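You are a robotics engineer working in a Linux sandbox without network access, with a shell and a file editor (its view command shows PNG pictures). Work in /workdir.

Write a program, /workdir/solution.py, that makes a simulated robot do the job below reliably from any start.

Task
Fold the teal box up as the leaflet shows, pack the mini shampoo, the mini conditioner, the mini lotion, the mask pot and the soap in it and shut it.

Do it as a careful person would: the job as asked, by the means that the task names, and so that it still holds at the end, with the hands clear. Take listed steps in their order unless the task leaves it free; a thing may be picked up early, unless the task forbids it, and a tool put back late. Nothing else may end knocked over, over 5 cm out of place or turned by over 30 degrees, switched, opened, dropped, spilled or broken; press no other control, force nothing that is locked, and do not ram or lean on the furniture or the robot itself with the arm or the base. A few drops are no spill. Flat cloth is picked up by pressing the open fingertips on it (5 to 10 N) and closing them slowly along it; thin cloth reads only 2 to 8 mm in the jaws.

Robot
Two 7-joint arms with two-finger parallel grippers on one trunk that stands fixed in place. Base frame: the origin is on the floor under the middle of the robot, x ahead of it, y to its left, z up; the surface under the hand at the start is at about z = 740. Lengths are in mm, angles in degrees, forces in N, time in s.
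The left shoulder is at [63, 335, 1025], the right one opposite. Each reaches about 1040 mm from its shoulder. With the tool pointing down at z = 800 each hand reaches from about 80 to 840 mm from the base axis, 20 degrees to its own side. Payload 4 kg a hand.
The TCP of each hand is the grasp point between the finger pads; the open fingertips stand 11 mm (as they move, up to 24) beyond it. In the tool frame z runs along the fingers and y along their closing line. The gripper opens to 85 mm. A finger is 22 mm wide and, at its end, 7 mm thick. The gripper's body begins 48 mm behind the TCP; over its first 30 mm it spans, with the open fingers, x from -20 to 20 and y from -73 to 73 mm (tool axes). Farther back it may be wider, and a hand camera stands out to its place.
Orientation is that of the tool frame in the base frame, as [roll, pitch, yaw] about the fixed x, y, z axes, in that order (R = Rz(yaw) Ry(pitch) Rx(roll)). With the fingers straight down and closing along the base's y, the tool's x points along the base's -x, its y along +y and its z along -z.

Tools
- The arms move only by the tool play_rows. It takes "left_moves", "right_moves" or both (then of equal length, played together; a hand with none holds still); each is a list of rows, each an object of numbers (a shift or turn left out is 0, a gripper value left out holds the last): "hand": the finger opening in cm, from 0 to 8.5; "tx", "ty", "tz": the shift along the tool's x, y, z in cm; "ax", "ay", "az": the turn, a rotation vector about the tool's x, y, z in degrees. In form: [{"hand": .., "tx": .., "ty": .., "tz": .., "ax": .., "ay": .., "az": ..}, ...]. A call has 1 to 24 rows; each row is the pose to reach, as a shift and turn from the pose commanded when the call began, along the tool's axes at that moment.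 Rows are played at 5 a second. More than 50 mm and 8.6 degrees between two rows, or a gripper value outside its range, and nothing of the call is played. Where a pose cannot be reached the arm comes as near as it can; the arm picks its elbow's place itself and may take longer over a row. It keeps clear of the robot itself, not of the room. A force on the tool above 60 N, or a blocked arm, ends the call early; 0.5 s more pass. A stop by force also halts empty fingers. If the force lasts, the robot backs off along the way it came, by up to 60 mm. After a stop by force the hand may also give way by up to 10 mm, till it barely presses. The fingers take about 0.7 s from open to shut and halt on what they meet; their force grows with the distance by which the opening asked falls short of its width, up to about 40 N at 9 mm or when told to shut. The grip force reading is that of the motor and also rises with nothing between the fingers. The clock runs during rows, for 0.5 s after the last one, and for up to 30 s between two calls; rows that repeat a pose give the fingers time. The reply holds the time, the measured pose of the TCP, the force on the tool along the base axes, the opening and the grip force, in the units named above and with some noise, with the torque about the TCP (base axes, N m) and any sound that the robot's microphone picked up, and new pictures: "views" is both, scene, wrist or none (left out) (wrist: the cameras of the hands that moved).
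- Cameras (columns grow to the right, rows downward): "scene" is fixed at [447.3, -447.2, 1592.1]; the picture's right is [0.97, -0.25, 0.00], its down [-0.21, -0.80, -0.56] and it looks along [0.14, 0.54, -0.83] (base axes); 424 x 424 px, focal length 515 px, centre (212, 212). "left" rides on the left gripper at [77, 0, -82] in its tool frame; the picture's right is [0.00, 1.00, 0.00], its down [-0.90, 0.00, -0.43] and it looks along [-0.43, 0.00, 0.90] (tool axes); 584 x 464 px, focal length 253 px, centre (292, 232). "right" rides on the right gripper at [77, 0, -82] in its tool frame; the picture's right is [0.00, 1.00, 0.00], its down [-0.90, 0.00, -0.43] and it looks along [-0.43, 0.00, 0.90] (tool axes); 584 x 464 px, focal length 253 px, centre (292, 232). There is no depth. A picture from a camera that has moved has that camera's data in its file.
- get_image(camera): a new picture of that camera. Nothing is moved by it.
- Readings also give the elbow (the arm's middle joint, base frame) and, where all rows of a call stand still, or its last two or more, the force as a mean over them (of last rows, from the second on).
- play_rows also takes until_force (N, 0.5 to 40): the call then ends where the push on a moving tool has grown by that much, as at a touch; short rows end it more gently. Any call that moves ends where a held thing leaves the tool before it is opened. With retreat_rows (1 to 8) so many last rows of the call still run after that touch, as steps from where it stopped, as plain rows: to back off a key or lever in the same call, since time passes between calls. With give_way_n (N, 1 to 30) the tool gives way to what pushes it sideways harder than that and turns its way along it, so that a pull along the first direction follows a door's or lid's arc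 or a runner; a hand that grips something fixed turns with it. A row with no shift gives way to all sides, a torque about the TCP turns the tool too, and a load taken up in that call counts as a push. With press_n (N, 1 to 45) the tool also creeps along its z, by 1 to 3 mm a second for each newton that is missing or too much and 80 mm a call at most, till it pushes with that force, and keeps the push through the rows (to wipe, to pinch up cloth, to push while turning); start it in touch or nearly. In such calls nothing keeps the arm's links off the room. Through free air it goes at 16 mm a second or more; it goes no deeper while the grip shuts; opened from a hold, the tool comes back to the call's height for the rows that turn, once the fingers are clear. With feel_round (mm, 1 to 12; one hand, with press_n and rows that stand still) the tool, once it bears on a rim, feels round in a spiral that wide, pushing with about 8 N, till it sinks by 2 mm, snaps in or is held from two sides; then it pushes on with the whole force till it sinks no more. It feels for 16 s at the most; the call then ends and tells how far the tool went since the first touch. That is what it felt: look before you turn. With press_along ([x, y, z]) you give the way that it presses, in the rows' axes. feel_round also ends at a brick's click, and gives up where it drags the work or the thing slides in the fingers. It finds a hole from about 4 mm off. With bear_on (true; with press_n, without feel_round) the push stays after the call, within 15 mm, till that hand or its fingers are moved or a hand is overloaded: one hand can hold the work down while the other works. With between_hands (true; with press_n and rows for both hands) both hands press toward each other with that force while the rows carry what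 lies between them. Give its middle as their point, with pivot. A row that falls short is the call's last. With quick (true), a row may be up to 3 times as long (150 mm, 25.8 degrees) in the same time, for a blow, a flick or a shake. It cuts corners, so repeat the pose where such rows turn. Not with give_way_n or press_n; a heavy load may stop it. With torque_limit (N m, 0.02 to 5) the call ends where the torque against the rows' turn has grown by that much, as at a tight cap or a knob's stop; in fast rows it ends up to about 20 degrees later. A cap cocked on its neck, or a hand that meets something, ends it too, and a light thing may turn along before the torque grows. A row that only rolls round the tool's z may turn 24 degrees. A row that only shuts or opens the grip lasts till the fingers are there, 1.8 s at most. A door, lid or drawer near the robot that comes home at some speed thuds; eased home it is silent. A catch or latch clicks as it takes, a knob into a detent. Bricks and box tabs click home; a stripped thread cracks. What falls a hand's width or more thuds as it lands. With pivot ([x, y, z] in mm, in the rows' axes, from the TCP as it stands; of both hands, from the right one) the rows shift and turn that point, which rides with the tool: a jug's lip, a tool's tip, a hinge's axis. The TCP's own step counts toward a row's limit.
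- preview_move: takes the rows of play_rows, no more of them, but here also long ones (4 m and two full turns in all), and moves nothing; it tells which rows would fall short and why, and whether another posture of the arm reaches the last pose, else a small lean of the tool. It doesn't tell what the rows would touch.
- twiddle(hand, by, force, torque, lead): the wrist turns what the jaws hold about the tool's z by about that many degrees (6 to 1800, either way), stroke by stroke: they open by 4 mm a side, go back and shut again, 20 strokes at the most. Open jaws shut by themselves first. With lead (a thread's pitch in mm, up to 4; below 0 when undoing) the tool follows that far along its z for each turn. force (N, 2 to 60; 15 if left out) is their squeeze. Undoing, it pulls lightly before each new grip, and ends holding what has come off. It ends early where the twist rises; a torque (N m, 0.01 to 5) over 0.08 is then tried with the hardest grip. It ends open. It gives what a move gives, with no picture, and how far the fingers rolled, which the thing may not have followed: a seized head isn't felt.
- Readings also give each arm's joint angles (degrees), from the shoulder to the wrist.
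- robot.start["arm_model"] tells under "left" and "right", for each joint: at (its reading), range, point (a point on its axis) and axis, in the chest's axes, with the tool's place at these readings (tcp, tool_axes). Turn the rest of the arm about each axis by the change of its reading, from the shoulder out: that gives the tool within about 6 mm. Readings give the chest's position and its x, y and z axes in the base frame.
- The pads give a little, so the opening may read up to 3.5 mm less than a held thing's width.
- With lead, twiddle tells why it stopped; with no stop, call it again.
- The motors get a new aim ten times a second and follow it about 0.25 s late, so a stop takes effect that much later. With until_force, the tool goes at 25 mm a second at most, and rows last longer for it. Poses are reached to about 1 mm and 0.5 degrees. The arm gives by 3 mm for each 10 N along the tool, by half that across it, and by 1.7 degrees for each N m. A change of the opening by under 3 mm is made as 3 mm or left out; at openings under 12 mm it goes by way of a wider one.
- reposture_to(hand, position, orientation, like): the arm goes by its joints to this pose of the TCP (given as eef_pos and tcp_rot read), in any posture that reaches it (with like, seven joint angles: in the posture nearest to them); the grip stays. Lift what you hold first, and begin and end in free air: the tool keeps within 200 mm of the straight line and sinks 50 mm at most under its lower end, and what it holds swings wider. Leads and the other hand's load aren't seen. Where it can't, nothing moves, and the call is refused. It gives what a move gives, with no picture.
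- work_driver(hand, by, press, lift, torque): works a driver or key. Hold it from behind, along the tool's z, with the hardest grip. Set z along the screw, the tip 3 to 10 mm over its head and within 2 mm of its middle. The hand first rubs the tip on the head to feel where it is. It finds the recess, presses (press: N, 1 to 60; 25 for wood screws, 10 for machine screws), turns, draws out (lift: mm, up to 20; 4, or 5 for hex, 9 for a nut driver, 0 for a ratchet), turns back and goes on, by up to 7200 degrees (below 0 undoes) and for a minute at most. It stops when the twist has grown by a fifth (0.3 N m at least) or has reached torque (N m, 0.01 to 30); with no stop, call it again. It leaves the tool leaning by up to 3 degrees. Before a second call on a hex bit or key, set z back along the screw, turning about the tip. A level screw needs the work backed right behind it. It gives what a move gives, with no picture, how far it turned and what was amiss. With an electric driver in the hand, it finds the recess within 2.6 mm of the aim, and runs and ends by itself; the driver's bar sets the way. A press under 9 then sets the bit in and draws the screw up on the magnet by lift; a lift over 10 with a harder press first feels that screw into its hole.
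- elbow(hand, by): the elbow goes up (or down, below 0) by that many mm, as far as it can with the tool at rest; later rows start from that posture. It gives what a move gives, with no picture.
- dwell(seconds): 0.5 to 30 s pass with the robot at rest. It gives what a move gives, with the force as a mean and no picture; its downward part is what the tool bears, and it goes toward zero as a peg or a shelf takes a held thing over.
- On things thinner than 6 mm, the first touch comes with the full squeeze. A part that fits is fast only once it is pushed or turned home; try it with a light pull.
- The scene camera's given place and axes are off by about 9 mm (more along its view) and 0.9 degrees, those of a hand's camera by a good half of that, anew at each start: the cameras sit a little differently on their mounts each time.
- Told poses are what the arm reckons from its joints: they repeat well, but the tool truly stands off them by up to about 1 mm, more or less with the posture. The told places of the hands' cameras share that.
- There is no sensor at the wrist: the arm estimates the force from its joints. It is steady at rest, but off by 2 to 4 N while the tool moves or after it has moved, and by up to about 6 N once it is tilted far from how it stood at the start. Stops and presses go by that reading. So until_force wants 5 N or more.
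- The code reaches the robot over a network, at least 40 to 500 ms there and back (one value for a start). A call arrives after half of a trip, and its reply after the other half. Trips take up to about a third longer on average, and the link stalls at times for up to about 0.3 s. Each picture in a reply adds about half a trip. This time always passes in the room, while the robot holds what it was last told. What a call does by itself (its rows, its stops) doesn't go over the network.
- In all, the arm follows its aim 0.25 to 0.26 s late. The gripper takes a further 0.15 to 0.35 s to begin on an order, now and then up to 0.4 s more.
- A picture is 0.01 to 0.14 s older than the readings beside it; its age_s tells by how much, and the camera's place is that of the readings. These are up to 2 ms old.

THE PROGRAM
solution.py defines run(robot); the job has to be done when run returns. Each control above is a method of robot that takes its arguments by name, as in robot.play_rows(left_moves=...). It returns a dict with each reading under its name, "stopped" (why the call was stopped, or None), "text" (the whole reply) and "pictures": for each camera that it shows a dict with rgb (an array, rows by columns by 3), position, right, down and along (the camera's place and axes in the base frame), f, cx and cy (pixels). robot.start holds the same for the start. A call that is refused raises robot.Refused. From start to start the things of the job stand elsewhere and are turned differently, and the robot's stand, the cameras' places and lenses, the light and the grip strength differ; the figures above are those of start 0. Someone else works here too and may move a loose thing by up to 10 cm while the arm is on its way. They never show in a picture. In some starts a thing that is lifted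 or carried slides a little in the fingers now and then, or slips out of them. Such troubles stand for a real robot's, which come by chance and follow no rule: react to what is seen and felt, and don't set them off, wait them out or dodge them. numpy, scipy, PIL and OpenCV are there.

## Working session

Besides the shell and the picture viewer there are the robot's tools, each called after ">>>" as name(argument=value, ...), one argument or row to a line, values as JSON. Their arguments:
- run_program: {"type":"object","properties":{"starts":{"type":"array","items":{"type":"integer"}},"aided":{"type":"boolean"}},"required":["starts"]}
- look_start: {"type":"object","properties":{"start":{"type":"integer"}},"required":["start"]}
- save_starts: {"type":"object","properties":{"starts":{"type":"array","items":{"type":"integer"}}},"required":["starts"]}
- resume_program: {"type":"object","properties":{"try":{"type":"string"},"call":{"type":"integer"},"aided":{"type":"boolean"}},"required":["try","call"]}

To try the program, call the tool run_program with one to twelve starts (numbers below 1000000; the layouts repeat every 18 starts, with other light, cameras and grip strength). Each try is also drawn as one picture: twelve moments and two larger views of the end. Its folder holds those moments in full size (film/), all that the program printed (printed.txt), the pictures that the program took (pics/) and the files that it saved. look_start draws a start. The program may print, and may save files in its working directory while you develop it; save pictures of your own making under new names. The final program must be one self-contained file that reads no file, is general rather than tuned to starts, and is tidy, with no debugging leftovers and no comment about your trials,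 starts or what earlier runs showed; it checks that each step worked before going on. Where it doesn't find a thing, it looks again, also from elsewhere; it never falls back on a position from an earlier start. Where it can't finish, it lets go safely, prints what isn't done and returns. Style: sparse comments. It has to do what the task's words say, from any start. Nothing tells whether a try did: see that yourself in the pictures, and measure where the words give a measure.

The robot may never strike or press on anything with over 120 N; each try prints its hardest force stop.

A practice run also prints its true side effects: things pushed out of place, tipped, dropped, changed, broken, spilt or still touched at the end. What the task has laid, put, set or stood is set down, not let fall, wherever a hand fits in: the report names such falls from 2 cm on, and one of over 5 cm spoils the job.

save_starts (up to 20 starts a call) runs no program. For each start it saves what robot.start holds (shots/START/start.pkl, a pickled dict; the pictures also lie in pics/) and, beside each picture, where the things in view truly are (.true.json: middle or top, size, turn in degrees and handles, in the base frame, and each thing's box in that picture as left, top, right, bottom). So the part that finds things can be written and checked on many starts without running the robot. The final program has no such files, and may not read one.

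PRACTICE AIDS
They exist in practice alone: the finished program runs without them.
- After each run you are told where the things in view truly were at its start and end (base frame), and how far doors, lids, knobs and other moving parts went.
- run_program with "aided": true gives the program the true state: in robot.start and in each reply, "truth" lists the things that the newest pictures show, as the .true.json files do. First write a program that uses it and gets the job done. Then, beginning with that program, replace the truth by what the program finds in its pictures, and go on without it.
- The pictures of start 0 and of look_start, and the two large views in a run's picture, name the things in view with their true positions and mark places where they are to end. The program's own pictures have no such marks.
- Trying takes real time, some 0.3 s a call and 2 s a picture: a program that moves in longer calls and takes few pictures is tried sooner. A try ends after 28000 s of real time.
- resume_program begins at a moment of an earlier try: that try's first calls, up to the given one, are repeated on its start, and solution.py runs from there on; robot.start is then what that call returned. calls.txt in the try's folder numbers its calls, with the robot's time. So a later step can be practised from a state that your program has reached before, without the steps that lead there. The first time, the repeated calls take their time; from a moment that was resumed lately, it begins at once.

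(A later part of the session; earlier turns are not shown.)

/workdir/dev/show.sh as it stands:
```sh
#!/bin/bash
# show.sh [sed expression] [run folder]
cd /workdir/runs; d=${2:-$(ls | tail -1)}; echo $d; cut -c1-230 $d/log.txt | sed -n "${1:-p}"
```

```bash
cd /workdir/dev; cat fold.py
```

```text
TABLE_HEIGHT = 740.0
AHEAD = np.array([1.0, 0.0, 0.0])
FINGERTIP = np.array([(sx * 11.0, sy * y, z) for sx in (1, -1) for sy in (1, -1) for y, z in ((6.0, 0.0), (12.4, -7.0))])
HOVER, CARRY, OVER_WALL, OVER_LID = 100.0, 38.0, 75.0, 215.0
SIDE_NAME = {1: "right", -1: "left"}


def upright(camera):
    return tool_frame(-UP, camera)


def leaning(way, degrees, camera):
    """Tool axes with the hand's top leaning toward `way`."""
    return tool_frame(-UP - way * np.tan(np.radians(degrees)), camera)


def against(point, normal, R):
    """Where the tip of the shut fingers is when they touch a face at `point`."""
    corners = FINGERTIP @ R.T
    depth = corners @ normal
    weight = np.exp(-(depth - depth.min()) / 2.0)
    corner = weight @ corners / weight.sum()
    return point - corner - normal * (depth.min() - corner @ normal)


def free_edge(name, along=0.0):
    """A point of the edge that lies opposite a panel's crease, the way out to it, and the panel's length."""
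    _, crease, out, outline = PANELS[name]
    length = 48.0 if name == "inner wall" else max((np.array(outline) - crease) @ out)
    out = np.array([*out, 0.0])
    return np.array([*crease, 0.0]) + out * length + np.abs(out[[1, 0, 2]]) * along, out, length


def flap_tip(box, name, R, along=0.0, overlap=18.0):
    """The fingertip's place for pushing a panel over by its edge."""
    turn, shift = box.placings()[name]
    edge, out, _ = free_edge(name, along)
    edge, out, normal = turn @ edge + shift, turn @ out, -turn[:, 2]
    if normal[2] < 0:
        tip = edge + unit(normal * [1, 1, 0]) * (12.4 + 1.5 * out[2]) - UP * overlap
    else:
        tip = against(edge - out * (overlap - 7.0) - normal * 0.5, normal, R)
    tip[2] = max(tip[2], box["z"] + 4.0)
    return tip


def ear_tip(box, name, R):
    """The fingertip's place for pushing an ear round, low down and near its end."""
    turn, shift = box.placings()[name]
    _, crease, out, _ = PANELS[name]
    normal = -unit(turn[:, 2] * [1, 1, 0])
    tip = turn @ [crease[0], crease[1] + out[1] * 48, 0] + shift + normal * (1.5 - (FINGERTIP @ R.T @ normal).min())
    tip[2] = box["z"] + 10.0
    return tip


def sweep(start, end, step):
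    return np.linspace(start, end, int(abs(end - start) // step) + 2)


def tries(count, done, complaint):
    """Counts attempts until `done` holds."""
    for attempt in range(count):
        if done():
            return
        yield attempt
    if not done():
        raise Trouble(complaint)


class Bench:
    """The box on the table and the two hands: `fore` works at the box's front, `aft` at its lid."""

    def __init__(self, robot):
        self.rig = Rig(robot)
        self.items = wanted_items()
        self.box = flat_blank(0.0, 0.0, 0.0, TABLE_HEIGHT)
        self.table = self.fore = self.aft = self.holder = None

    @property
    def front(self):
        return self.box.way(0, -1)

    @property
    def back(self):
        return self.box.way(0, 1)

    @property
    def near(self):
        """The sign of the box's x on the side toward the robot."""
        return 1 if self.box.way(1, 0)[0] < 0 else -1

    @property
    def far(self):
        return self.box.way(-self.near, 0)

    @property
    def headroom(self):
        return OVER_LID if self.box["back wall"] > 10 else HOVER

    def own(self, hand):
        return self.front if hand is self.fore else self.back

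    def level(self, height):
        return self.box["z"] + height

    def refit(self, views, ranges):
        """Fits the box to the pictures, searching the named creases over their ranges; tells whether it matches."""
        box = self.box
        place = dict(x=5.0, y=5.0, yaw=2.0)
        fit(box, views, place, reaches=(12, 6, 3))
        for name, (low, high) in ranges.items():
            scan(box, views, name, low, high)
        folded = {name: 4.0 if name in ranges else 1.5 for name in list(PANELS)[1:] if name in ranges or abs(box[name]) > 3}
        self.support = fit(box, views, {**place, **folded}, reaches=(7, 4, 2))[1]
        found, expected = sum(self.support.values())
        return found >= 15 and found >= 0.55 * expected

    def search(self, views, ranges):
        """Finds the box wherever it is now."""
        box, before = self.box, Carton(self.box)
        search_box(box, views, before["yaw"] + np.arange(-45, 46, 3))
        for name, span, step in (("x", 24, 4), ("y", 24, 4), ("yaw", 8, 2)) * 2:
            scan(box, views, name, box[name] - span, box[name] + span, step)
        if not self.refit(views, ranges):
            box.update(before)
            raise Lost("the box is not to be seen")

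    def look(self, ranges=None):
        """Looks at the box from the hands that are up."""
        box, before = self.box, Carton(self.box)
        if not self.refit(self.rig.views(*(hand for hand in self.rig.hands if hand.tip()[2] > self.level(65))), ranges or {}):
            box.update(before)
            raise Lost("the box does not look as expected")
        if self.holder and np.linalg.norm(box.at(0, 0) - before.at(0, 0)) > 15:
            raise Lost("the box has moved")

    def withdraw(self, hand, height=130, y=None):
        """Takes a hand up and over to its own end of the box."""
        y = y or (-190 if hand is self.fore else 210)
        height = max(height, self.headroom * (hand is self.aft))
        hand.travel(self.box.at(0, y, height), upright(self.own(hand)), self.level(height), gap=0)

    def hold(self, hand, x, y):
        """Presses the box down with one hand, which leans away to leave room for the other."""
        if self.holder is hand:
            return
        if hand is self.fore:
            self.withdraw(self.aft, y=max(210, y + 155))
        else:
            self.withdraw(self.fore)
        R = leaning(self.own(hand), 32, self.own(hand))
        hand.travel(self.box.at(x, y, 75), R, self.level(100), gap=0)
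        self.look()
        hand.settle(self.box.at(x, y, 22))
        self.press(hand, x, y, 7, (42,))
        if not 4 < self.box.local(hand.tip())[2] < 12:
            raise Lost("the holding hand did not come down on the card")

    def press(self, hand, x, y, height, forces, lean=(0, 0, 0)):
        hand.unloaded = hand.read("force")
        hand.go(self.box.at(x, y, height), step=8)
        self.holder = hand
        for force in forces:
            hand.bear(force, lean)

    def let_go(self):
        hand, self.holder = self.holder, None
        if hand:
            hand.shift(35 * UP, step=12)
            hand.sync()


class Folder(Bench):
    """Folds the blank, crease by crease. Card springs back to about 0.58 of the angle it was bent to."""

    def prise(self, hand, name, along, force):
        """Lifts a flat panel's edge off the table by the friction of a fingertip pressed against it."""
        edge, out, length = free_edge(name, along)
        edge, out = self.box.at(*edge), self.box.way(*out)
        hand.go(edge + out * 16 + 12 * UP)
        hand.move([(edge + out * 14 - 2.5 * UP, None), (edge + out * 6 - 2.5 * UP, None)], step=6)
        push = dict(press_n=force, press_along=hand.along(-out))
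        hand.wait(4, **push)
        start = hand.aimed_tip()
        hand.move([(start + length * (out * (np.cos(t) - 1) + UP * np.sin(t)), None) for t in np.radians(sweep(3, 50, 3.5))], **push)
        hand.shift(out * 42, step=10)
        hand.sync()

    def bend(self, hand, name, upto, along=0.0, overlap=18.0):
        """Pushes a lifted panel over to `upto` degrees, lets the crease set, and eases it back."""
        R, rest = hand.aim[1], self.box[name]
        tip = lambda angle: flap_tip(self.box.but({name: angle}), name, R, along, overlap)
        out = self.box.way(*PANELS[name][2])
        start = tip(rest) + out * 10
        hand.move([(np.r_[start[:2], hand.aimed_tip()[2]], None), (None, None), (start, None)], step=30)
        hand.move([(tip(angle), None) for angle in sweep(rest, upto, 8)], step=10)
        self.rig.dwell(3)
        hand.move([(tip(angle), None) for angle in sweep(upto, 0.45 * upto, 10)[1:]] + [(tip(0.45 * upto) + out * 8, None)], step=12)
        self.box[name] = 0.57 * upto

    def inspect(self, hand, spot, ranges=None):
        """Lifts the working hand to a place over the box and looks."""
        hand.sync()
        hand.travel(self.box.at(*spot), hand.aim[1], self.level(spot[2]), gap=0)
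        self.look(ranges)

    def fold_flap(self, hand, name, spot, upto, least, along=(0, 0), ears=()):
        """Prises a panel up and bends it until it stays at `least` degrees or more."""
        box, out = self.box, self.box.way(*PANELS[name][2])
        self.inspect(hand, spot, {name: (0, 120)} if box[name] else {})
        for attempt in tries(4, lambda: box[name] > 12, f"the {name} does not come off the table"):
            self.holder.bear(44, out * 7)
            self.prise(hand, name, along[0], 25 + 2 * attempt)
            box[name] = 22.0
            self.inspect(hand, spot, {name: (0, 60)})
        self.holder.bear(40)
        for attempt in tries(3, lambda: box[name] >= least, f"the {name} does not stay up"):
            self.bend(hand, name, upto + 4 * attempt, along[1])
            box.update(dict.fromkeys(ears, -35.0))
            self.inspect(hand, spot, {name: (8, 120), **dict.fromkeys(ears, (-64, 12))})

    def fold_ear(self, hand, name, spot):
        box = self.box
        self.inspect(hand, spot, {name: (-64, 12 if box[name] < 12 else 120)})
        for attempt in tries(3, lambda: box[name] >= 82, f"the {name} does not stay in"):
            tip = lambda angle: ear_tip(box.but({name: angle}), name, hand.aim[1])
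            first, upto = max(box[name] - 22, -64), 158 + 3 * attempt
            hand.move([(tip(first) + 80 * UP, None), (None, None), (tip(first), None)], step=25)
            hand.move([(tip(angle), None) for angle in sweep(first, upto, 10)], step=12)
            self.rig.dwell(3)
            hand.move([(tip(angle), None) for angle in sweep(upto, 66, 12)[1:]] + [(None, None)])
            box[name] = 90.0
            self.inspect(hand, spot, {name: (-48, 120)})

    def sides(self):
        hand = self.fore
        self.hold(self.aft, 0, 0)
        for s in (self.near, -self.near):
            side = SIDE_NAME[s]
            hand.go(self.box.at(s * 150, -130, 120))
            self.fold_flap(hand, f"{side} side", (s * 150, 0, 120), 165, 87, (0, -20), (f"{side} front ear", f"{side} back ear"))
            hand.go(self.box.at(s * 150, -130, 120))
        self.let_go()

    def ears(self, end, sign, hand, holder):
        self.hold(holder, 0, -sign * 22)
        for s in (self.near, -self.near):
            self.fold_ear(hand, f"{SIDE_NAME[s]} {end} ear", (s * 110, sign * 60, 130))
            hand.go(self.box.at(s * 110, sign * 130, 130))

    def back_ears(self):
        self.ears("back", 1, self.aft, self.fore)
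        self.let_go()

    def front_ears(self):
        self.ears("front", -1, self.fore, self.aft)

    def curl(self, hand, edge, reach, force, path):
        """Presses on the front end of the card and lifts it along an arc, easing the push as it rises."""
        out = self.front
        hand.move([(edge + out * 22 + 90 * UP, None), (edge + out * 22 + 12 * UP, None)], step=35)
        hand.move([(edge + out * 20 - 2.5 * UP, None), (edge + out * 11 - 2.5 * UP, None)], step=6)
        hand.wait(6, press_n=force, press_along=hand.along(-out))
        start = hand.aimed_tip()
        way = [(start - out * (reach * (1 - np.cos(np.radians(angle))) + (push - force) / 1.8) + UP * (reach * np.sin(np.radians(angle)) + rise), None)
               for angle, push, rise in path]
        hand.move(way, step=3.0)
        hand.shift(out * 50, step=10)
        hand.sync()

    def inner_wall(self):
        hand, box, spot = self.fore, self.box, (self.near * 40, -150, 120)
        self.hold(self.aft, 0, 22)
        hand.travel(box.at(*spot), upright(self.far), self.level(120), gap=0)
        self.look({"inner wall": (0, 120)} if box["inner wall"] else {})
        self.aft.bear(44, self.front * 7)
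        path = ((8, 28, 2), (16, 28, 3), (24, 28, 2), (32, 26, 0), (40, 22, -4), (50, 18, -6), (60, 14, -7), (70, 11, -8), (80, 8, -8), (90, 6, -8))
        for _ in tries(4, lambda: box["inner wall"] > 12, "the inner wall does not come off the table"):
            self.curl(hand, box.at(0, -182.5), 48.2, 28, path)
            box["inner wall"] = 45.0
            self.inspect(hand, spot, {"inner wall": (0, 90)})
        for attempt in tries(3, lambda: box["inner wall"] > 66, "the inner wall does not stay bent"):
            self.bend(hand, "inner wall", 144 + 5 * attempt, overlap=16)
            self.inspect(hand, spot, {"inner wall": (8, 120)})

    def front_wall(self):
        hand, box, spot = self.fore, self.box, (0, -110, 150)
        self.hold(self.aft, 0, 22)
        self.aft.bear(44, self.front * 7)
        hand.travel(box.at(*spot), upright(self.front), self.level(150))
        path = ((8, 24, 2), (16, 24, 2), (24, 22, 2), (32, 18, 1), (40, 15, -3), (50, 12, -7), (60, 10, -12), (70, 9, -16))
        for _ in tries(4, lambda: box["front wall"] > 22, "the front wall does not come off the table"):
            self.curl(hand, box.at(0, -137 - 24 * max(np.cos(np.radians(box["inner wall"])), 0)), 58, 24, path)
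            box["front wall"] = 35.0
            self.inspect(hand, spot, {"front wall": (0, 70), "inner wall": (40, 110)})
        hand.move([(box.at(0, -155, 120), None), (box.at(0, -155, 32), None)], step=35)
        hand.go(box.at(0, -90, 32), step=8)
        self.rig.dwell(3)
        hand.go(box.at(0, -150, 32), step=12)
        box["front wall"] = 48.0
        self.inspect(hand, spot, {"front wall": (20, 70), "inner wall": (40, 110)})

    def roll(self):
        """One hand closes round the front and inner walls and rolls them together; the other presses the tabs home."""
        fore, aft, box = self.fore, self.aft, self.box
        x = -self.near * 60

        def cage(wall, height, tilt, gap):
            turn, shift = box.but({"front wall": wall}).placings()["front wall"]
            across = self.front * np.cos(np.radians(tilt)) - UP * np.sin(np.radians(tilt))
            return turn @ [x, -76.5 - height, -1.5] + shift - across * gap / 2, leaning(self.front, tilt, self.far)

        for _ in tries(3, lambda: box["front wall"] > 80, "the tabs of the inner wall do not lock"):
            self.hold(aft, 0, 22)
            aft.bear(36)
            fore.travel(box.at(x, -150, 90), cage(45, 62, 45, 44)[1], self.level(120), gap=44)
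            fore.move([(box.at(x, -128, 76), None), (box.at(x, -115, 67), None)], step=10)
            for stage in ((45, 62, 45, 44), (53, 52, 45, 44), (60, 44, 45, 44), (75, 42, 42, 44), (87, 39, 30, 44), (88, 38, 20, 44),
                          (88, 37, 11, 41), (88, 30, 0, 36), (88, 19, 0, 30), (88, 10, 0, 25), (88, 8, 0, 18)):
                fore.move([cage(*stage)], step=8, turn=4, gap=stage[3])
            self.let_go()
            fore.move([(box.at(x, -71, 8), None)] * 4, gap=14)
            self.rig.heard = ""
            self.press_wall(aft, self.near * 72)
            for _ in range(3):
                fore.move([(box.at(x, -73, 7), None)] * 6, gap=0)
                fore.wait(5, gap=14)
                if "click" in self.rig.heard:
                    break
            else:
                self.let_go()
                aft.travel(box.at(self.near * 20, 22, 22), leaning(self.back, 32, self.back), self.level(100))
                self.press(aft, self.near * 20, 22, 7, (42,))
            fore.wait(3, gap=30)
            fore.go(box.at(x, -73, 100), step=20)
            self.let_go()
            box.update({"front wall": 90.0, "wall top": 90.0, "inner wall": 90.0})
            self.withdraw(aft)
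            self.check_lock()

    def press_wall(self, hand, x):
        """Presses the top of the front wall down, and keeps doing so."""
        box = self.box
        R = leaning(-self.far, 22, self.own(hand))
        hand.travel(box.at(x, -71, 82), R, self.level(90), gap=0)
        self.press(hand, x, -71, 61, (18, 32, 45), self.back * 3)

    def check_lock(self):
        box = self.box
        self.fore.travel(box.at(0, -70, 150), upright(self.front), self.level(130), gap=0)
        views = self.rig.views()
        sprung = box.but({"front wall": 51.0, "wall top": 29.0, "inner wall": 78.0})
        if sum(view.mismatch(sprung) - view.mismatch(box) for view in views) < 0:
            box.update(sprung)
        if not self.refit(views, {} if box["front wall"] > 80 else {"front wall": (30, 76), "inner wall": (40, 110)}):
            raise Lost("the box does not look as expected")

    def lid_flaps(self):
        hand = self.aft
        self.hold(self.fore, 0, 175)
        for s in (self.near, -self.near):
            hand.go(self.box.at(s * 140, 320, 120))
            self.fold_flap(hand, f"{SIDE_NAME[s]} lid wing", (s * 140, 205, 120), 160, 87, (0, 15))
            hand.go(self.box.at(s * 140, 320, 120))
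        spot = (self.near * 40, 300, 120)
        hand.travel(self.box.at(*spot), upright(self.far), self.level(120))
        self.fold_flap(hand, "lid flap", spot, 112, 54)
        hand.go(self.box.at(0, 330, 130))
        self.let_go()

    def back_wall(self):
        """Swings the lid and the back wall up by a wing, then pushes the wall against the ears."""
        hand, box = self.aft, self.box
        self.hold(self.fore, -self.near * 25, 22)
        for _ in tries(3, lambda: box["back wall"] > 12, "the back wall does not come up"):
            self.inspect(hand, (self.near * 90, 220, 150))
            turn, shift = box.placings()[f"{SIDE_NAME[self.near]} lid wing"]
            grip, R = turn @ [self.near * 128, 176, 0] + shift, leaning(self.back, 48, self.front)
            hand.travel(grip - R[:, 2] * 60, R, self.level(130), gap=30)
            hand.go(grip, step=15)
            hand.move([(grip, None)] * 3, gap=0)
            hinge, axis = box.at(0, 76.5, 1.5), box.way(1, 0)
            swung = lambda angle: (hinge + rot(axis, angle) @ (grip - hinge), rot(axis, angle) @ R)
            hand.move([swung(angle) for angle in sweep(4, 72, 4.5)])
            self.rig.dwell(2)
            hand.move([swung(angle) for angle in sweep(68, 32, 5)])
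            hand.wait(3, gap=30)
            hand.shift(-hand.aim[1][:, 2] * 60 + 20 * UP)
            box["back wall"] = 25.0
            hand.travel(box.at(0, 200, 210), upright(self.back), self.level(210), gap=0)
            self.look({"back wall": (0, 50)})
        self.push_lid(((box["back wall"], 0, 118, 55), (35, 3, 110, 55), (48, 5, 80, 55), (62, 5, 50, 55), (76, 3, 22, 50), (89, 0, 8, 50)))
        self.rig.dwell(3)
        hand.move([self.behind_lid(*stage) for stage in ((76, 3, 22, 50), (62, 3, 50, 55), (48, 3, 80, 55), (35, 3, 110, 55), (24, 0, 118, 55))], step=15)
        hand.shift(self.back * 70)
        box["back wall"] = 38.0
        hand.travel(box.at(0, 200, 230), upright(self.back), self.level(230))
        self.let_go()
        self.withdraw(self.fore)
        self.look({"back wall": (10, 60), "lid": (-10, 20)})

    def behind_lid(self, wall, lid, height, tilt):
        R = leaning(self.back, tilt, self.back)
        turn, shift = self.box.but({"back wall": wall, "lid": lid}).placings()["lid"]
        return against(turn @ [0, 127.5 + height, -1.5] + shift, -turn[:, 2], R), R

    def push_lid(self, stages):
        """Gets a finger under the lid from behind and pushes: stages of wall angle, lid angle, place on the lid, lean."""
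        hand = self.aft
        wall, lid, height, tilt = stages[0]
        tip, R = self.behind_lid(wall - 5, lid, height, tilt)
        tip[2] = max(tip[2], self.level(34))
        hand.travel(tip + self.back * 75, R, self.level(210), gap=0)
        hand.move([(tip, R)] + [self.behind_lid(*stage) for stage in stages], step=12)
```

```bash
cd /workdir/dev; cat kin.py carton.py see.py
```

```text
from contextlib import suppress

import cv2
import numpy as np
from scipy.spatial.transform import Rotation

HANDS = ("left", "right")
UP = np.array([0.0, 0.0, 1.0])


def unit(v):
    v = np.asarray(v, float)
    return v / np.linalg.norm(v)


def rot(axis, degrees):
    return cv2.Rodrigues(unit(axis) * np.radians(degrees))[0]


def rotvec(R):
    return np.degrees(Rotation.from_matrix(R).as_rotvec())


def from_rotvec(w):
    return cv2.Rodrigues(np.radians(np.asarray(w, float)))[0]


def wrap(degrees):
    return (degrees + 180.0) % 360.0 - 180.0


def tool_frame(along, camera):
    """Tool axes with the fingers along `along` and the camera on the side `camera`."""
    z = unit(along)
    x = unit(np.asarray(camera, float) - z * np.dot(camera, z))
    return np.column_stack([x, np.cross(z, x), z])


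def tip_length(gap):
    """How far the fingertips stand beyond the TCP at this opening."""
    return 11.2 + 0.885 * (np.sqrt(57.15 ** 2 - (gap / 2 - 4.9) ** 2) - 43.04)


class Chain:
    """Kinematics of one arm."""

    def __init__(self, model, chest, axes):
        axes = np.array(axes, float).T
        self.at = np.array(model["at"], float)
        self.range = np.array(model["range"], float)
        self.point = np.array(model["point"]) @ axes.T + chest
        self.axis = np.array([unit(axes @ a) for a in model["axis"]])
        self.tcp = axes @ model["tcp"] + chest
        self.tool = Rotation.from_matrix(axes @ np.array(model["tool_axes"]).T).as_matrix()

    def forward(self, q):
        R, t = np.eye(3), np.zeros(3)
        points, axes = np.zeros((7, 3)), np.zeros((7, 3))
        for i in range(7):
            points[i], axes[i] = R @ self.point[i] + t, R @ self.axis[i]
            turn = from_rotvec(axes[i] * (q[i] - self.at[i]))
            R, t = turn @ R, turn @ (t - points[i]) + points[i]
        return R @ self.tcp + t, R @ self.tool, points, axes

    def solve(self, p, R, q, rounds=40):
        """The joint angles nearest to q for a pose, limits aside, and the error left (mm)."""
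        q = np.array(q, float)
        for _ in range(rounds):
            p1, R1, points, axes = self.forward(q)
            e = np.r_[(p - p1) / 300.0, np.radians(rotvec(R @ R1.T))]
            size = np.linalg.norm(e)
            if size < 1e-3:
                break
            J = np.vstack([np.cross(axes, p1 - points).T / 300.0, axes.T])
            step = J.T @ np.linalg.solve(J @ J.T + 2e-3 * np.eye(6), e * min(1.0, 0.3 / size))
            q += np.degrees(step)
        return q, 300.0 * size

    def margin(self, q):
        return np.minimum(q - self.range[:, 0], self.range[:, 1] - q)


def mirrored(half):
    return half + [(-x, y) for x, y in reversed(half)]


def panel_table():
    """name: (parent, a point of its crease, the way it reaches out, outline), all in the flat blank."""
    inner = [(48, -182.5), (48.5, -185.4), (80.5, -185.4), (81, -182.5), (110.4, -182.5), (113.1, -134.5)]
    panels = {
        "base": (None, (0, 0), (0, 1), mirrored([(116.5, -76.5), (116.5, 76.5)])),
        "front wall": ("base", (0, -76.5), (0, -1), mirrored([(116.5, -127.7), (116.5, -76.5)])),
        "wall top": ("front wall", (0, -127.7), (0, -1), mirrored([(113.1, -134.5), (113.1, -127.7)])),
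        "inner wall": ("wall top", (0, -134.5), (0, -1), mirrored(inner)),
        "back wall": ("base", (0, 76.5), (0, 1), mirrored([(116.5, 76.5), (116.5, 127.5)])),
        "lid": ("back wall", (0, 127.5), (0, 1), mirrored([(112.3, 127.5), (112.3, 270.6)])),
        "lid flap": ("lid", (0, 270.6), (0, 1), mirrored([(107.1, 270.6), (94.8, 314.1)])),
    }
    ear = [(119.5, 73), (165.1, 73), (165.1, 112.4), (155.1, 132.2), (119.5, 132.2)]
    wing = [(112.3, 134.8), (124.3, 139.5), (135.6, 149.3), (154.5, 181.3), (154.5, 248), (112.3, 264.8)]
    for side, s in (("right", 1), ("left", -1)):
        flip = lambda points: [(s * x, y) for x, y in points][::s]
        panels[f"{side} side"] = ("base", (s * 116.5, 0), (s, 0), flip([(116.5, -73), (167, -73), (167, 73), (116.5, 73)]))
        panels[f"{side} back ear"] = (f"{side} side", (s * 142.5, 73), (0, 1), flip(ear))
        panels[f"{side} front ear"] = (f"{side} side", (s * 142.5, -73), (0, -1), flip([(x, -y) for x, y in ear[::-1]]))
        panels[f"{side} lid wing"] = ("lid", (s * 112.3, 203), (s, 0), flip(wing))
    return panels


def outline_pieces():
    """The panels' outlines in short pieces: their panel, ends, outward normal, and whether they are cut edges."""
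    outlines = [np.array(panel[3], np.float32) for panel in PANELS.values()]
    pieces = []
    for index, outline in enumerate(outlines):
        for a, b in zip(outline, np.roll(outline, -1, 0)):
            normal = unit([b[1] - a[1], a[0] - b[0]])
            ends = np.linspace(a, b, int(np.linalg.norm(b - a) // 9) + 2)
            for p, q in zip(ends, ends[1:]):
                beyond = tuple(map(float, (p + q) / 2 + normal))
                cut = all(cv2.pointPolygonTest(other, beyond, False) < 0 for other in outlines)
                pieces.append((index, [[*p, 0], [*q, 0]], [*normal, 0], cut))
    return [np.array(column) for column in zip(*pieces)]


PANELS = panel_table()
PIECE_PANEL, PIECE_ENDS, PIECE_NORMAL, PIECE_CUT = outline_pieces()
PANEL_BOUNDS = np.array([[np.min(panel[3], 0), np.max(panel[3], 0)] for panel in PANELS.values()])
SLOTS = [[(s * 46.5, -71.3), (s * 82.5, -71.3), (s * 82.5, -66.8), (s * 46.5, -66.8)] for s in (1, -1)]
FACE = UP * 1.5


class Carton(dict):
    """The box: where it lies (x, y, yaw, on a table at z) and how far each crease is folded, by name."""

    def but(self, changes):
        return Carton({**self, **changes})

    def way(self, x, y, z=0.0):
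        return rot(UP, self["yaw"]) @ np.array([x, y, z], float)

    def at(self, x, y, z=0.0):
        return np.array([self["x"], self["y"], self["z"]]) + self.way(x, y, z)

    def local(self, p):
        return (np.asarray(p) - self.at(0, 0)) @ rot(UP, self["yaw"])

    def placings(self):
        """For each panel, the turn and shift that take it from the flat blank (mid-card at z = 0) to the room."""
        placed = {"base": (rot(UP, self["yaw"]), self.at(0, 0) + FACE)}
        for name, (parent, crease, out, _) in list(PANELS.items())[1:]:
            R, t = placed[parent]
            turn, crease = rot([out[1], -out[0], 0], self[name]), np.array([*crease, 0.0])
            placed[name] = R @ turn, t + R @ (crease - turn @ crease)
        return placed

    def stacked(self):
        return [np.array(column) for column in zip(*self.placings().values())]

    def points(self, flat, panel):
        R, t = self.stacked()
        return np.einsum("nij,nj->ni", R[panel], flat) + t[panel]

    def in_sight(self, points, eye):
        """Which of the points no panel hides from the eye."""
        R, t = self.stacked()
        p = np.einsum("kji,nkj->nki", R, points[:, None] - t)
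        e = np.einsum("kji,kj->ki", R, eye - t)
        share = p[..., 2] / (p[..., 2] - e[:, 2] + 1e-9)
        hit = (p + (e - p) * share[..., None])[..., :2]
        within = ((hit > PANEL_BOUNDS[:, 0] + 1) & (hit < PANEL_BOUNDS[:, 1] - 1)).all(-1)
        return ~(within & (share > 0) & (share < 1) & (np.abs(p[..., 2]) > 1.6)).any(1)


def flat_blank(x, y, yaw, z):
    return Carton(dict.fromkeys(list(PANELS)[1:], 0.0), x=x, y=y, yaw=yaw, z=z)


TABLE_TINT = np.array([1.07, 1.0, 0.82], np.float32)


def sample(image, pixels):
    u, v = np.moveaxis(np.asarray(pixels, np.float32), -1, 0)
    return cv2.remap(image, u, v, cv2.INTER_LINEAR, borderMode=cv2.BORDER_CONSTANT, borderValue=(np.nan,) * 4)


def disc(size):
    return cv2.getStructuringElement(cv2.MORPH_ELLIPSE, (size, size))


def table_colour(pictures):
    """The commonest bright, warm colour in the pictures."""
    rgb = np.concatenate([np.asarray(p["rgb"], np.float32)[:280:4, ::4].reshape(-1, 3) for p in pictures])
    rgb = rgb[rgb[:, 0] > np.percentile(rgb[:, 0], 65)]
    return np.median(rgb, 0)


class Camera:
    """A hand camera: how it really sits on its mount (turn, shift), and the gains that undo its colour cast."""

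    def __init__(self, pictures):
        self.mount = np.zeros(6)
        self.gain = TABLE_TINT / table_colour(pictures)


class View:
    """One picture, sorted into teal, not teal and unknown (the robot and other grey things)."""

    def __init__(self, picture, camera):
        self.camera = camera
        self.told = np.array(picture["position"], float), np.array([picture[k] for k in ("right", "down", "along")], float)
        self.f, self.centre = picture["f"], np.array([picture["cx"], picture["cy"]]) - 0.5
        self.rgb = cv2.GaussianBlur(np.asarray(picture["rgb"], np.float32), (0, 0), 0.7) * camera.gain
        r, g, b = cv2.split(self.rgb)
        total = r + g + b + 0.08
        self.teal = np.clip(((g + b) / 2 - r) / total / 0.18 + 0.25, 0, 1)
        grey = (self.teal < 0.65) & (((r - b) / total < 0.04) | (total < 0.8))
        unknown = cv2.dilate(cv2.morphologyEx(grey.astype(np.uint8), cv2.MORPH_OPEN, disc(9)), disc(5)) > 0
        self.teal[unknown] = np.nan
        parts = cv2.connectedComponents(unknown[250:].astype(np.uint8))[1]
        self.clear = np.ones(total.shape, bool)
        self.clear[250:] = cv2.dilate(np.isin(parts, parts[-1][parts[-1] > 0]).astype(np.uint8), disc(9)) == 0
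        logs = np.log((self.rgb + 0.05) / (TABLE_TINT + 0.05))
        self.light = logs[..., 1]
        self.tint = logs[..., 0] - self.light + 1j * (logs[..., 2] - self.light)

    def pose(self, mount=None):
        mount = self.camera.mount if mount is None else mount
        position, axes = self.told
        return position + mount[3:] @ axes, from_rotvec(mount[:3]).T @ axes

    def ahead(self, points, mount=None):
        eye, axes = self.pose(mount)
        return (points - eye) @ axes.T

    def pixels(self, ahead):
        return ahead[..., :2] / np.maximum(ahead[..., 2:], 1.0) * self.f + self.centre

    def project(self, points, mount=None):
        return self.pixels(self.ahead(points, mount))

    def on_level(self, pixels, z):
        eye, axes = self.pose()
        rays = np.c_[(pixels - self.centre) / self.f, np.ones(len(pixels))] @ axes
        return eye + rays * (z - eye[2]) / np.minimum(rays[:, 2:], -1e-3)

    def fill(self, canvas, ahead, value):
        if ahead[:, 2].min() < 20:
            kept = []
            for a, b in zip(ahead, np.roll(ahead, -1, 0)):
                kept += [a] * int(a[2] >= 20)
                if (a[2] < 20) != (b[2] < 20):
                    kept.append(a + (b - a) * (20 - a[2]) / (b[2] - a[2]))
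            if len(kept) < 3:
                return
            ahead = np.array(kept)
        cv2.fillPoly(canvas, [np.int32((self.pixels(ahead) * 2 + 0.5) * 8)], value, cv2.LINE_8, 3)

    def render(self, box):
        """Where this picture would show teal."""
        height, width = self.teal.shape
        canvas = np.zeros((2 * height, 2 * width), np.uint8)
        eye, axes = self.pose()
        R, t = box.stacked()
        for k, panel in enumerate(PANELS.values()):
            face = FACE * np.sign((eye - t[k]) @ R[k][:, 2])
            self.fill(canvas, ((np.c_[panel[3], np.zeros(len(panel[3]))] + face) @ R[k].T + t[k] - eye) @ axes.T, 255)
        for slot in SLOTS:
            corners = np.c_[slot, np.full(4, 1.5)] @ R[0].T + t[0]
            if box.in_sight(corners, eye).all():
                self.fill(canvas, (corners - eye) @ axes.T, 0)
        panel = PIECE_PANEL[PIECE_CUT]
        strips = np.concatenate([PIECE_ENDS[PIECE_CUT] + FACE, PIECE_ENDS[PIECE_CUT][:, ::-1] - FACE], 1)
        strips = np.einsum("nij,nkj->nki", R[panel], strips) + t[panel, None]
        middles = strips.mean(1)
        facing = np.einsum("nij,nj,ni->n", R[panel], PIECE_NORMAL[PIECE_CUT], eye - middles) > 0
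        for strip in (strips[facing & box.in_sight(middles, eye)] - eye) @ axes.T:
            self.fill(canvas, strip, 0)
        return cv2.resize(canvas, (width, height), interpolation=cv2.INTER_AREA).astype(np.float32) / 255

    def mismatch(self, box):
        return np.nansum((cv2.blur(self.render(box), (3, 3)) - self.teal) ** 2)

    def edges(self, box, reach):
        """Model edge points in sight, their normals in the picture, and where along these the picture has them."""
        eye = self.pose()[0]
        R, t = box.stacked()
        face = np.sign(np.einsum("kj,kj->k", eye - t, R[:, :, 2]))[PIECE_PANEL, None] * FACE
        flat = PIECE_ENDS.mean(1) + face
        points = box.points(flat, PIECE_PANEL)
        pixels = self.project(points)
        tangent = self.project(box.points(PIECE_ENDS[:, 0] + face, PIECE_PANEL)) - pixels
        normal = tangent[:, ::-1] * [1, -1] / (np.linalg.norm(tangent, axis=1, keepdims=True) + 1e-9)
        line = lambda half: pixels[:, None] + normal[:, None] * np.arange(-half, half + 1)[:, None]
        model = np.diff(sample(cv2.GaussianBlur(self.render(box), (0, 0), 0.8), line(4)), axis=1)
        seen = np.diff(sample(self.teal, line(reach + 5)), axis=1)
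        strength = (model ** 2).sum(1)
        match = np.einsum("nk,nsk->ns", model, np.lib.stride_tricks.sliding_window_view(seen, 8, axis=1))
        expected = (strength > 0.08) & (np.abs(model[:, 2:6]).max(1) > 0.15) & np.isfinite(match[:, reach + 1])
        expected &= (self.ahead(points)[:, 2] > 40) & box.in_sight(points, eye)
        match = np.nan_to_num(match / (strength[:, None] + 1e-6))
        best = (match[:, 1:-1] * (1 - 0.3 * np.abs(np.linspace(-1, 1, 2 * reach + 1)))).argmax(1) + 1
        a, b, c = (match[np.arange(len(best)), best + k] for k in (-1, 0, 1))
        offset = best - reach - 1 + np.clip((c - a) / (2 * np.maximum(2 * b - a - c, 1e-6)), -0.5, 0.5)
        offset[b < 0.35] = np.nan
        return PIECE_PANEL[expected], flat[expected], normal[expected], offset[expected]


def fit(box, views, spreads, cameras=(), reaches=(10, 5, 3, 2)):
    """Fits the named numbers of the box, and the mounts of `cameras`, to the pictures' edges.

    Gives, for each number, how much of its doubt is left, and for each panel the edge points found and expected."""
    names, count = list(spreads), len(spreads)
    spread = np.r_[list(spreads.values()), np.tile([0.5, 0.5, 0.5, 4, 4, 7], len(cameras))]
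    moved = np.r_[np.zeros(count), np.ravel([camera.mount for camera in cameras])]
    for reach in reaches:
        H, g = np.diag(spread ** -2.0), -moved / spread ** 2
        support = np.zeros((len(PANELS), 2))
        for view in views:
            panel, flat, normal, offset = view.edges(box, reach)
            np.add.at(support, panel, np.c_[np.abs(offset) < 1.6, np.ones(len(panel))])
            panel, flat, normal, offset = (a[np.isfinite(offset)] for a in (panel, flat, normal, offset))
            points = box.points(flat, panel)
            pixels = view.project(points)
            J = np.zeros((len(offset), len(spread)))
            for k, name in enumerate(names):
                J[:, k] = ((view.project(box.but({name: box[name] + 0.01}).points(flat, panel)) - pixels) * normal).sum(1) / 0.01
            if view.camera in cameras:
                for k, nudge in enumerate(np.eye(6) * 0.01, count + 6 * cameras.index(view.camera)):
                    J[:, k] = ((view.project(points, view.camera.mount + nudge) - pixels) * normal).sum(1) / 0.01
            weight = 0.3 / (1 + (offset / (0.4 * reach)) ** 2) ** 1.5
            H += J.T @ (J * weight[:, None])
            g += J.T @ (offset * weight)
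        step = np.linalg.solve(H, g)
        moved += step
        for name, change in zip(names, step):
            box[name] += change
        for camera, change in zip(cameras, step[count:].reshape(-1, 6)):
            camera.mount += change
    return dict(zip(names, np.sqrt(np.diag(np.linalg.inv(H))))), dict(zip(PANELS, support))


def scan(box, views, name, low, high, step=4.0):
    """Sets one number of the box to the value that best explains the pictures, staying put on a tie."""
    values = np.arange(low, high + 1e-6, step)
    costs = [sum(view.mismatch(box.but({name: v})) for view in views) + 0.2 * abs(v - box[name]) for v in values]
    box[name] = float(values[int(np.argmin(costs))])


class Plan:
    """A grid over the table, for looking at pictures from above."""

    def __init__(self, low, high, cell):
        self.cell = cell
        self.xy = np.stack(np.meshgrid(*(np.arange(a, b, cell) for a, b in zip(low, high)), indexing="ij"), -1)

    def pixels(self, view, z):
        return view.project(np.dstack([self.xy, np.full(self.xy.shape[:2], z)]))

    def layers(self, views, images, z):
        return np.array([sample(np.where(view.clear.reshape(view.clear.shape + (1,) * (image.ndim - 2)), image, np.nan).astype(np.float32),
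                                self.pixels(view, z)) for view, image in zip(views, images)])

    def mean(self, views, images, z):
        seen = self.layers(views, images, z)
        return (np.nansum(seen, 0) / np.maximum(np.isfinite(seen).sum(0), 1)).astype(np.float32)

    def cells(self, xy):
        return np.int32(np.round((np.asarray(xy)[..., :2] - self.xy[0, 0]) / self.cell))[..., ::-1]

    def shape(self, polygons):
        mask = np.zeros(self.xy.shape[:2], np.uint8)
        for polygon in polygons:
            cv2.fillPoly(mask, [self.cells(polygon)], 1)
        return mask


def footprint(box):
    return [np.c_[panel[3], np.zeros(len(panel[3]))] @ R.T + t for panel, (R, t) in zip(PANELS.values(), box.placings().values())]


def search_box(box, views, yaws):
    """Slides and turns the box's footprint over the teal that the pictures agree on."""
    plan, patch = Plan((-200, -1000), (1300, 1000), 5.0), Plan((-370, -370), (371, 371), 5.0)
    teal = plan.mean(views, [view.teal - 0.5 for view in views], box["z"] + 3)
    best = -np.inf
    for yaw in yaws:
        shape = patch.shape(footprint(box.but({"x": 0, "y": 0, "yaw": yaw})))
        score = cv2.matchTemplate(teal, (2.0 * shape - cv2.dilate(shape, disc(13))).astype(np.float32), cv2.TM_CCORR)
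        if score.max() > best:
            best = score.max()
            x, y = plan.xy[np.unravel_index(score.argmax(), score.shape)] + 370
            box.update(x=x, y=y, yaw=float(yaw))
```

```bash
cd /workdir/dev; cat items.py; ls ../runs | tail -8; ./show.sh p 055_start11 | head -90
```

```text
def bar(x0, x1, half0, half1=None):
    return np.array([(x0, -half0), (x1, -(half1 or half0)), (x1, half1 or half0), (x0, half0)], float)


def circle(radius):
    turn = np.radians(np.arange(0, 360, 15))
    return radius * np.c_[np.cos(turn), np.sin(turn)]


def reach(xy):
    """How far a place on the table is from the nearer shoulder."""
    return np.hypot(xy[..., 0] - SHOULDER[0], np.abs(xy[..., 1]) - SHOULDER[1])


SHOULDER = np.array([63.0, 335.0])
BOTTLE = dict(length=82, width=34, grip=-9, period=360, full=0.7, paint=[bar(-41, -32, 16), bar(6, 14, 17), bar(14, 24, 17, 9)],
              label=[bar(-31, 5, 14)], cap=[bar(25, 41, 9)])
POT = dict(length=43, width=43, grip=0, period=1, full=0.45, paint=[circle(22)], label=[circle(17)], cap=[])
SOAP = dict(length=60, width=40, grip=0, period=180, full=0.8, paint=[bar(-30, 30, 20)], label=[], cap=[])


class Item:
    """A thing to pack. Its x runs along its length (toward a bottle's cap); `hue` is taken against the table's colour."""

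    def __init__(self, name, kind, hue, leeway):
        self.name, self.hue, self.leeway = name, hue, leeway
        self.__dict__.update(kind)
        self.xy, self.yaw, self.packed = None, 0.0, False

    def outline(self, margin=0.0, xy=None, yaw=None):
        corners = bar(-self.length / 2 - margin, self.length / 2 + margin, self.width / 2 + margin)
        return corners @ rot(UP, self.yaw if yaw is None else yaw)[:2, :2].T + (self.xy if xy is None else xy)

    def distance(self, xy):
        if self.period == 1:
            return np.linalg.norm(xy - self.xy, axis=-1) - self.width / 2
        beyond = np.abs((xy - self.xy) @ rot(UP, self.yaw)[:2, :2]) - [self.length / 2, self.width / 2]
        return np.linalg.norm(np.maximum(beyond, 0), axis=-1) + np.minimum(beyond.max(-1), 0)

    def colours(self, view, box):
        """How much each pixel looks like this thing's paint, like a dark cap, and unlike table, label or box."""
        off = wrap(np.degrees(np.angle(view.tint)) - self.hue) / self.leeway
        paint = np.clip(np.abs(view.tint) / 0.14 - 1, 0, 1) * np.exp(-off ** 4)
        cap = np.clip(-view.light / 0.3 - 2, 0, 1) * np.clip(view.tint.real / 0.1, 0, 1)
        card = (view.teal > 0.9) & (cv2.dilate(view.render(box), disc(15)) > 0)
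        return np.dstack([paint, cap, np.clip(np.abs(view.tint) / 0.14 - 1.3, 0, 1) * ~card - 0.7])

    def template(self, cell, yaw):
        patch = Plan((-60, -60), (60.1, 60.1), cell)
        paint, label, cap = (patch.shape([p @ rot(UP, yaw)[:2, :2].T for p in part]) for part in (self.paint, self.label, self.cap))
        whole, paint = paint | label | cap, paint & ~label
        plain = cv2.dilate(whole, disc(int(10 / cell) * 2 + 1)) - whole + label * bool(self.cap)
        share = 0.3 * bool(self.cap)
        return np.dstack([(1 - share) * paint / paint.sum(), share * cap / max(cap.sum(), 1), -0.9 * plain / plain.sum()]).astype(np.float32)

    def match(self, views, maps, plan, z, yaws):
        mean = cv2.GaussianBlur(plan.mean(views, maps, z + 15), (0, 0), 1.5 / plan.cell)
        best = (-1.0, None, 0.0)
        for yaw in yaws:
            score = (cv2.matchTemplate(mean, self.template(plan.cell, yaw), cv2.TM_CCORR) - 0.9 * 0.7) / self.full
            score[reach(plan.xy[:score.shape[0], :score.shape[1]] + 60) > 830] = -1.0
            if score.max() > best[0]:
                best = (score.max(), plan.xy[np.unravel_index(score.argmax(), score.shape)] + 60, float(yaw))
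        return best

    def find(self, views, box, z, low, high):
        """Looks for the thing, lying at level z, between two corners; tells how well it was seen, from 0 to 1."""
        maps = [self.colours(view, box) for view in views]
        _, xy, yaw = self.match(views, maps, Plan(np.array(low) - 60, np.array(high) + 60, 3.0), z, np.arange(0, self.period, 15))
        score, xy, yaw = self.match(views, maps, Plan(xy - 69, xy + 70, 1.0), z, yaw + np.arange(-12, 13, 2) * (self.period > 1))
        if score > 0.3:
            self.xy, self.yaw = xy, yaw
        return score


def wanted_items():
    return [Item("mini shampoo", BOTTLE, 212, 20), Item("mini conditioner", BOTTLE, 302, 16), Item("mini lotion", BOTTLE, 38, 18),
            Item("mask pot", POT, 70, 24), Item("soap", SOAP, 272, 15)]


class Table:
    """Where the table top is bare (the blank and the things to pack aside), and where something else stands on it."""

    def __init__(self, views, box, items):
        self.plan = plan = Plan((0, -900), (1200, 900), 4.0)
        ours = cv2.dilate(plan.shape(footprint(box) + [item.outline(16) for item in items if item.xy is not None]), disc(5))
        plain = [(np.abs(view.tint) < 0.1) & (view.light - np.percentile(view.light[:270], 80) > -0.45) for view in views]
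        rough = [cv2.morphologyEx(cv2.GaussianBlur(view.light, (0, 0), 0.8), cv2.MORPH_GRADIENT, disc(5)) > 0.085 for view in views]
        top = (plan.mean(views, plain, box["z"]) > 0.55) & (plan.mean(views, rough, box["z"]) < 0.4)
        top = cv2.morphologyEx(top.astype(np.uint8) | ours, cv2.MORPH_OPEN, disc(11))
        parts = cv2.connectedComponents(top)[1]
        top = parts == parts[tuple(plan.cells(box.at(0, 0))[::-1])]
        others, sizes = cv2.connectedComponentsWithStats((~top).astype(np.uint8))[1:3]
        top |= sizes[others, cv2.CC_STAT_AREA] < 250
        across = (top & (ours == 0))[:, np.abs(plan.xy[0, :, 1]) < 500].mean(1)
        self.edge = plan.xy[np.argmax(across > 0.25), 0, 0] - 9
        before = plan.xy[..., 0] < self.edge + 12
        self.bare, self.taken = top & ~before, ~top & ~before
        self.free = self.distances(self.taken)

    def distances(self, mask):
        return cv2.distanceTransform((mask == 0).astype(np.uint8), cv2.DIST_L2, 5) * self.plan.cell

    def room(self, xy):
        """How far these places are from whatever else stands on the table."""
        cells = np.clip(self.plan.cells(xy), 0, np.array(self.free.shape[::-1]) - 1)
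        return self.free[cells[..., 1], cells[..., 0]]
051_start8
052_start8
053_start8
054_start8
055_start10
055_start11
055_start14
055_start5
055_start11
===== survey after call 0
1 t1 attempt>survey:1153 L(470,422,334) R(470,-107,335) x=548 y=80 yaw=54 z=740
2 t4 take_posture>reposture:207 r(470,-290,325) 
3 t19 take_posture>reposture:207 l(469,290,325) 
6 t22 survey>together:1134 L(471,290,325) R(470,-290,325) 
9 t25 survey>together:1134 L(471,290,325) R(471,-290,325) 
12 t28 survey>together:1134 L(471,290,325) R(470,-290,325) 
15 t30 survey>together:1134 L(471,290,189) R(470,-289,189) 
18 t33 survey>together:1134 L(471,290,190) R(470,-291,190) 
21 t36 survey>together:1134 L(471,289,190) R(470,-290,190) 
24 t38 take_posture>reposture:207 r(470,-290,220) 
25 t40 take_posture>reposture:207 l(470,290,220) 
26 t43 survey>together:1134 L(470,330,220) R(470,-329,221) 
   26 FIND mini shampoo 1.07 at(694,314,62) err(-2,2,-2)
   26 FIND mini conditioner 0.98 at(758,443,60) err(1,3,1)
   26 FIND mini lotion 0.90 at(407,-189,9) err(-2,1,0)
   26 FIND mask pot 0.77 at(492,454,0) err(-1,1,0)
   26 FIND soap 0.99 at(591,-183,109) err(-1,1,-3)
   box (548,81,54) edge 327.0 goal (458,-65,0)
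===== make_room after call 26
27 t51 rest>travel:201 L(144,241,219) 
28 t53 approach>travel:201 R(-308,-39,100)g70 
   29 FIND mini lotion 1.03 at(405,-188,9) err(-4,2,0)
30 t55 pick>travel:201 R(-308,-37,101)g54 
31 t56 clear_way>pick:1247 R(-309,-37,34)g54 
32 t58 pick>touch:212 R(-309,-37,7)g54 
33 t60 clear_way>pick:1249 R(-309,-37,5)g34 
34 t61 clear_way>put_aside:1276 R(-308,-37,36)g34 lotion(410,-188,782,0)
35 t63 clear_way>put_aside:1277 R(-455,-148,17)g34 lotion(412,-372,763,0)
36 t65 set_down>touch:212 R(-455,-148,4)g34 STOP:stopped in row 2 (right hand): the force on the tool changed by as muc lotion(412,-372,750,0)
37 t66 put_aside>set_down:1264 R(-455,-148,5)g42 
38 t68 put_aside>set_down:1265 R(-455,-149,100)g42 
39 t69 rest>travel:201 L(144,241,220) 
40 t72 approach>travel:201 R(-187,-190,99)g70 
   41 FIND soap 1.04 at(590,-184,109) err(-2,0,-3)
42 t74 pick>travel:201 R(-189,-190,100)g60 
43 t75 clear_way>pick:1247 R(-188,-190,34)g60 
44 t77 pick>touch:212 R(-189,-190,6)g60 
45 t79 clear_way>pick:1249 R(-189,-190,3)g40 
46 t80 clear_way>put_aside:1276 R(-188,-191,35)g40 soap(591,-185,782,0)
47 t82 clear_way>put_aside:1277 R(-220,-275,15)g40 soap(640,-261,762,0)
48 t83 set_down>touch:212 R(-220,-276,3)g40 STOP:stopped in row 2 (right hand): the force on the tool changed by as muc soap(640,-261,750,0)
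49 t84 put_aside>set_down:1264 R(-220,-276,4)g49 
50 t86 put_aside>set_down:1265 R(-221,-276,101)g49 
51 t89 slide>travel:201 R(-0,-30,100) 
52 t91 slide>travel:201 L(44,225,99) 
   54 SEE ok 214/250 0.1s err(-0,1,-0)  
55 t92 make_room>slide:1338 L(45,226,15) R(-0,-29,16) 
56 t94 make_room>slide:1338 L(45,225,3)F(-1,2,9) R(0,-30,3) 
57 t98 make_room>slide:1338 L(37,84,3)F(0,3,7) R(-193,-33,3)F(4,-2,6) x=532 y=-31 yaw=26
58 t101 make_room>slide:1338 L(37,84,140) R(-196,-31,140) 
   60 SEE BAD 9/338 0.1s err(-73,-33,-26)  
   !! Lost the box does not look as expected
61 t103 rest>travel:201 L(-18,404,220) 
62 t106 rest>travel:201 R(-19,-276,219) 
63 t106 travel>settle:164 R(-18,-274,219) 
64 t108 find_box>together:1134 L(13,355,324) R(13,-225,325) 
67 t112 find_box>together:1134 L(12,355,324) R(13,-226,325) 
70 t114 find_box>together:1134 L(12,355,324) R(13,-226,325) 
73 t118 find_box>together:1134 L(12,355,324) R(13,-226,325) 
76 t120 rest>travel:201 L(-18,405,220) 
77 t123 rest>travel:201 R(-18,-275,220) 
   77 SEE ok 807/849 0.4s err(1,0,0)  
78 t126 rest>travel:201 L(83,372,220) 
79 t129 approach>travel:201 R(-6,-255,99)g70 
80 t130 travel>settle:164 R(-4,-254,101)g70 
   81 FIND soap 1.05 at(639,-261,107) err(-1,0,-2)
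82 t131 pick>travel:201 R(-6,-254,101)g60 
83 t133 clear_way>pick:1247 R(-6,-254,34)g60 
84 t134 pick>touch:212 R(-6,-254,7)g60 
85 t136 clear_way>pick:1249 R(-6,-254,4)g40 
86 t138 clear_way>put_aside:1276 R(-6,-255,36)g40 soap(640,-262,781,0)
87 t139 clear_way>put_aside:1277 R(-1,-265,16)g40 soap(649,-268,762,0)
88 t140 set_down>touch:212 R(0,-265,5)g40 STOP:stopped in row 2 (right hand): the force on the tool changed by as muc soap(650,-268,750,0)
89 t142 put_aside>set_down:1264 R(-1,-265,6)g49 
90 t144 put_aside>set_down:1265 R(-2,-265,100)g49 
91 t147 slide>travel:201 R(1,-31,101) 
92 t148 travel>settle:164 R(-0,-29,99) 
93 t150 slide>travel:201 L(-1,225,100) 
   95 SEE ok 231/264 0.1s err(-0,0,0)  
96 t152 make_room>slide:1338 L(-1,226,15) R(1,-29,15) 
97 t153 make_room>slide:1338 L(-1,226,3)F(-2,3,8) R(0,-29,3)F(-2,-3,5) 
98 t156 make_room>slide:1338 L(19,204,3)F(-1,4,8) R(-90,-25,3)F(2,-3,5) x=514 y=-53 yaw=18
99 t159 make_room>slide:1338 L(19,203,139) R(-94,-25,139) 
   101 SEE BAD 10/314 0.1s err(-57,-12,-17)  
   !! Lost the box does not look as expected
102 t162 rest>travel:201 L(-17,404,219) 
103 t162 travel>settle:164 L(-18,406,220) 
104 t164 rest>travel:201 R(-18,-276,218) 
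```

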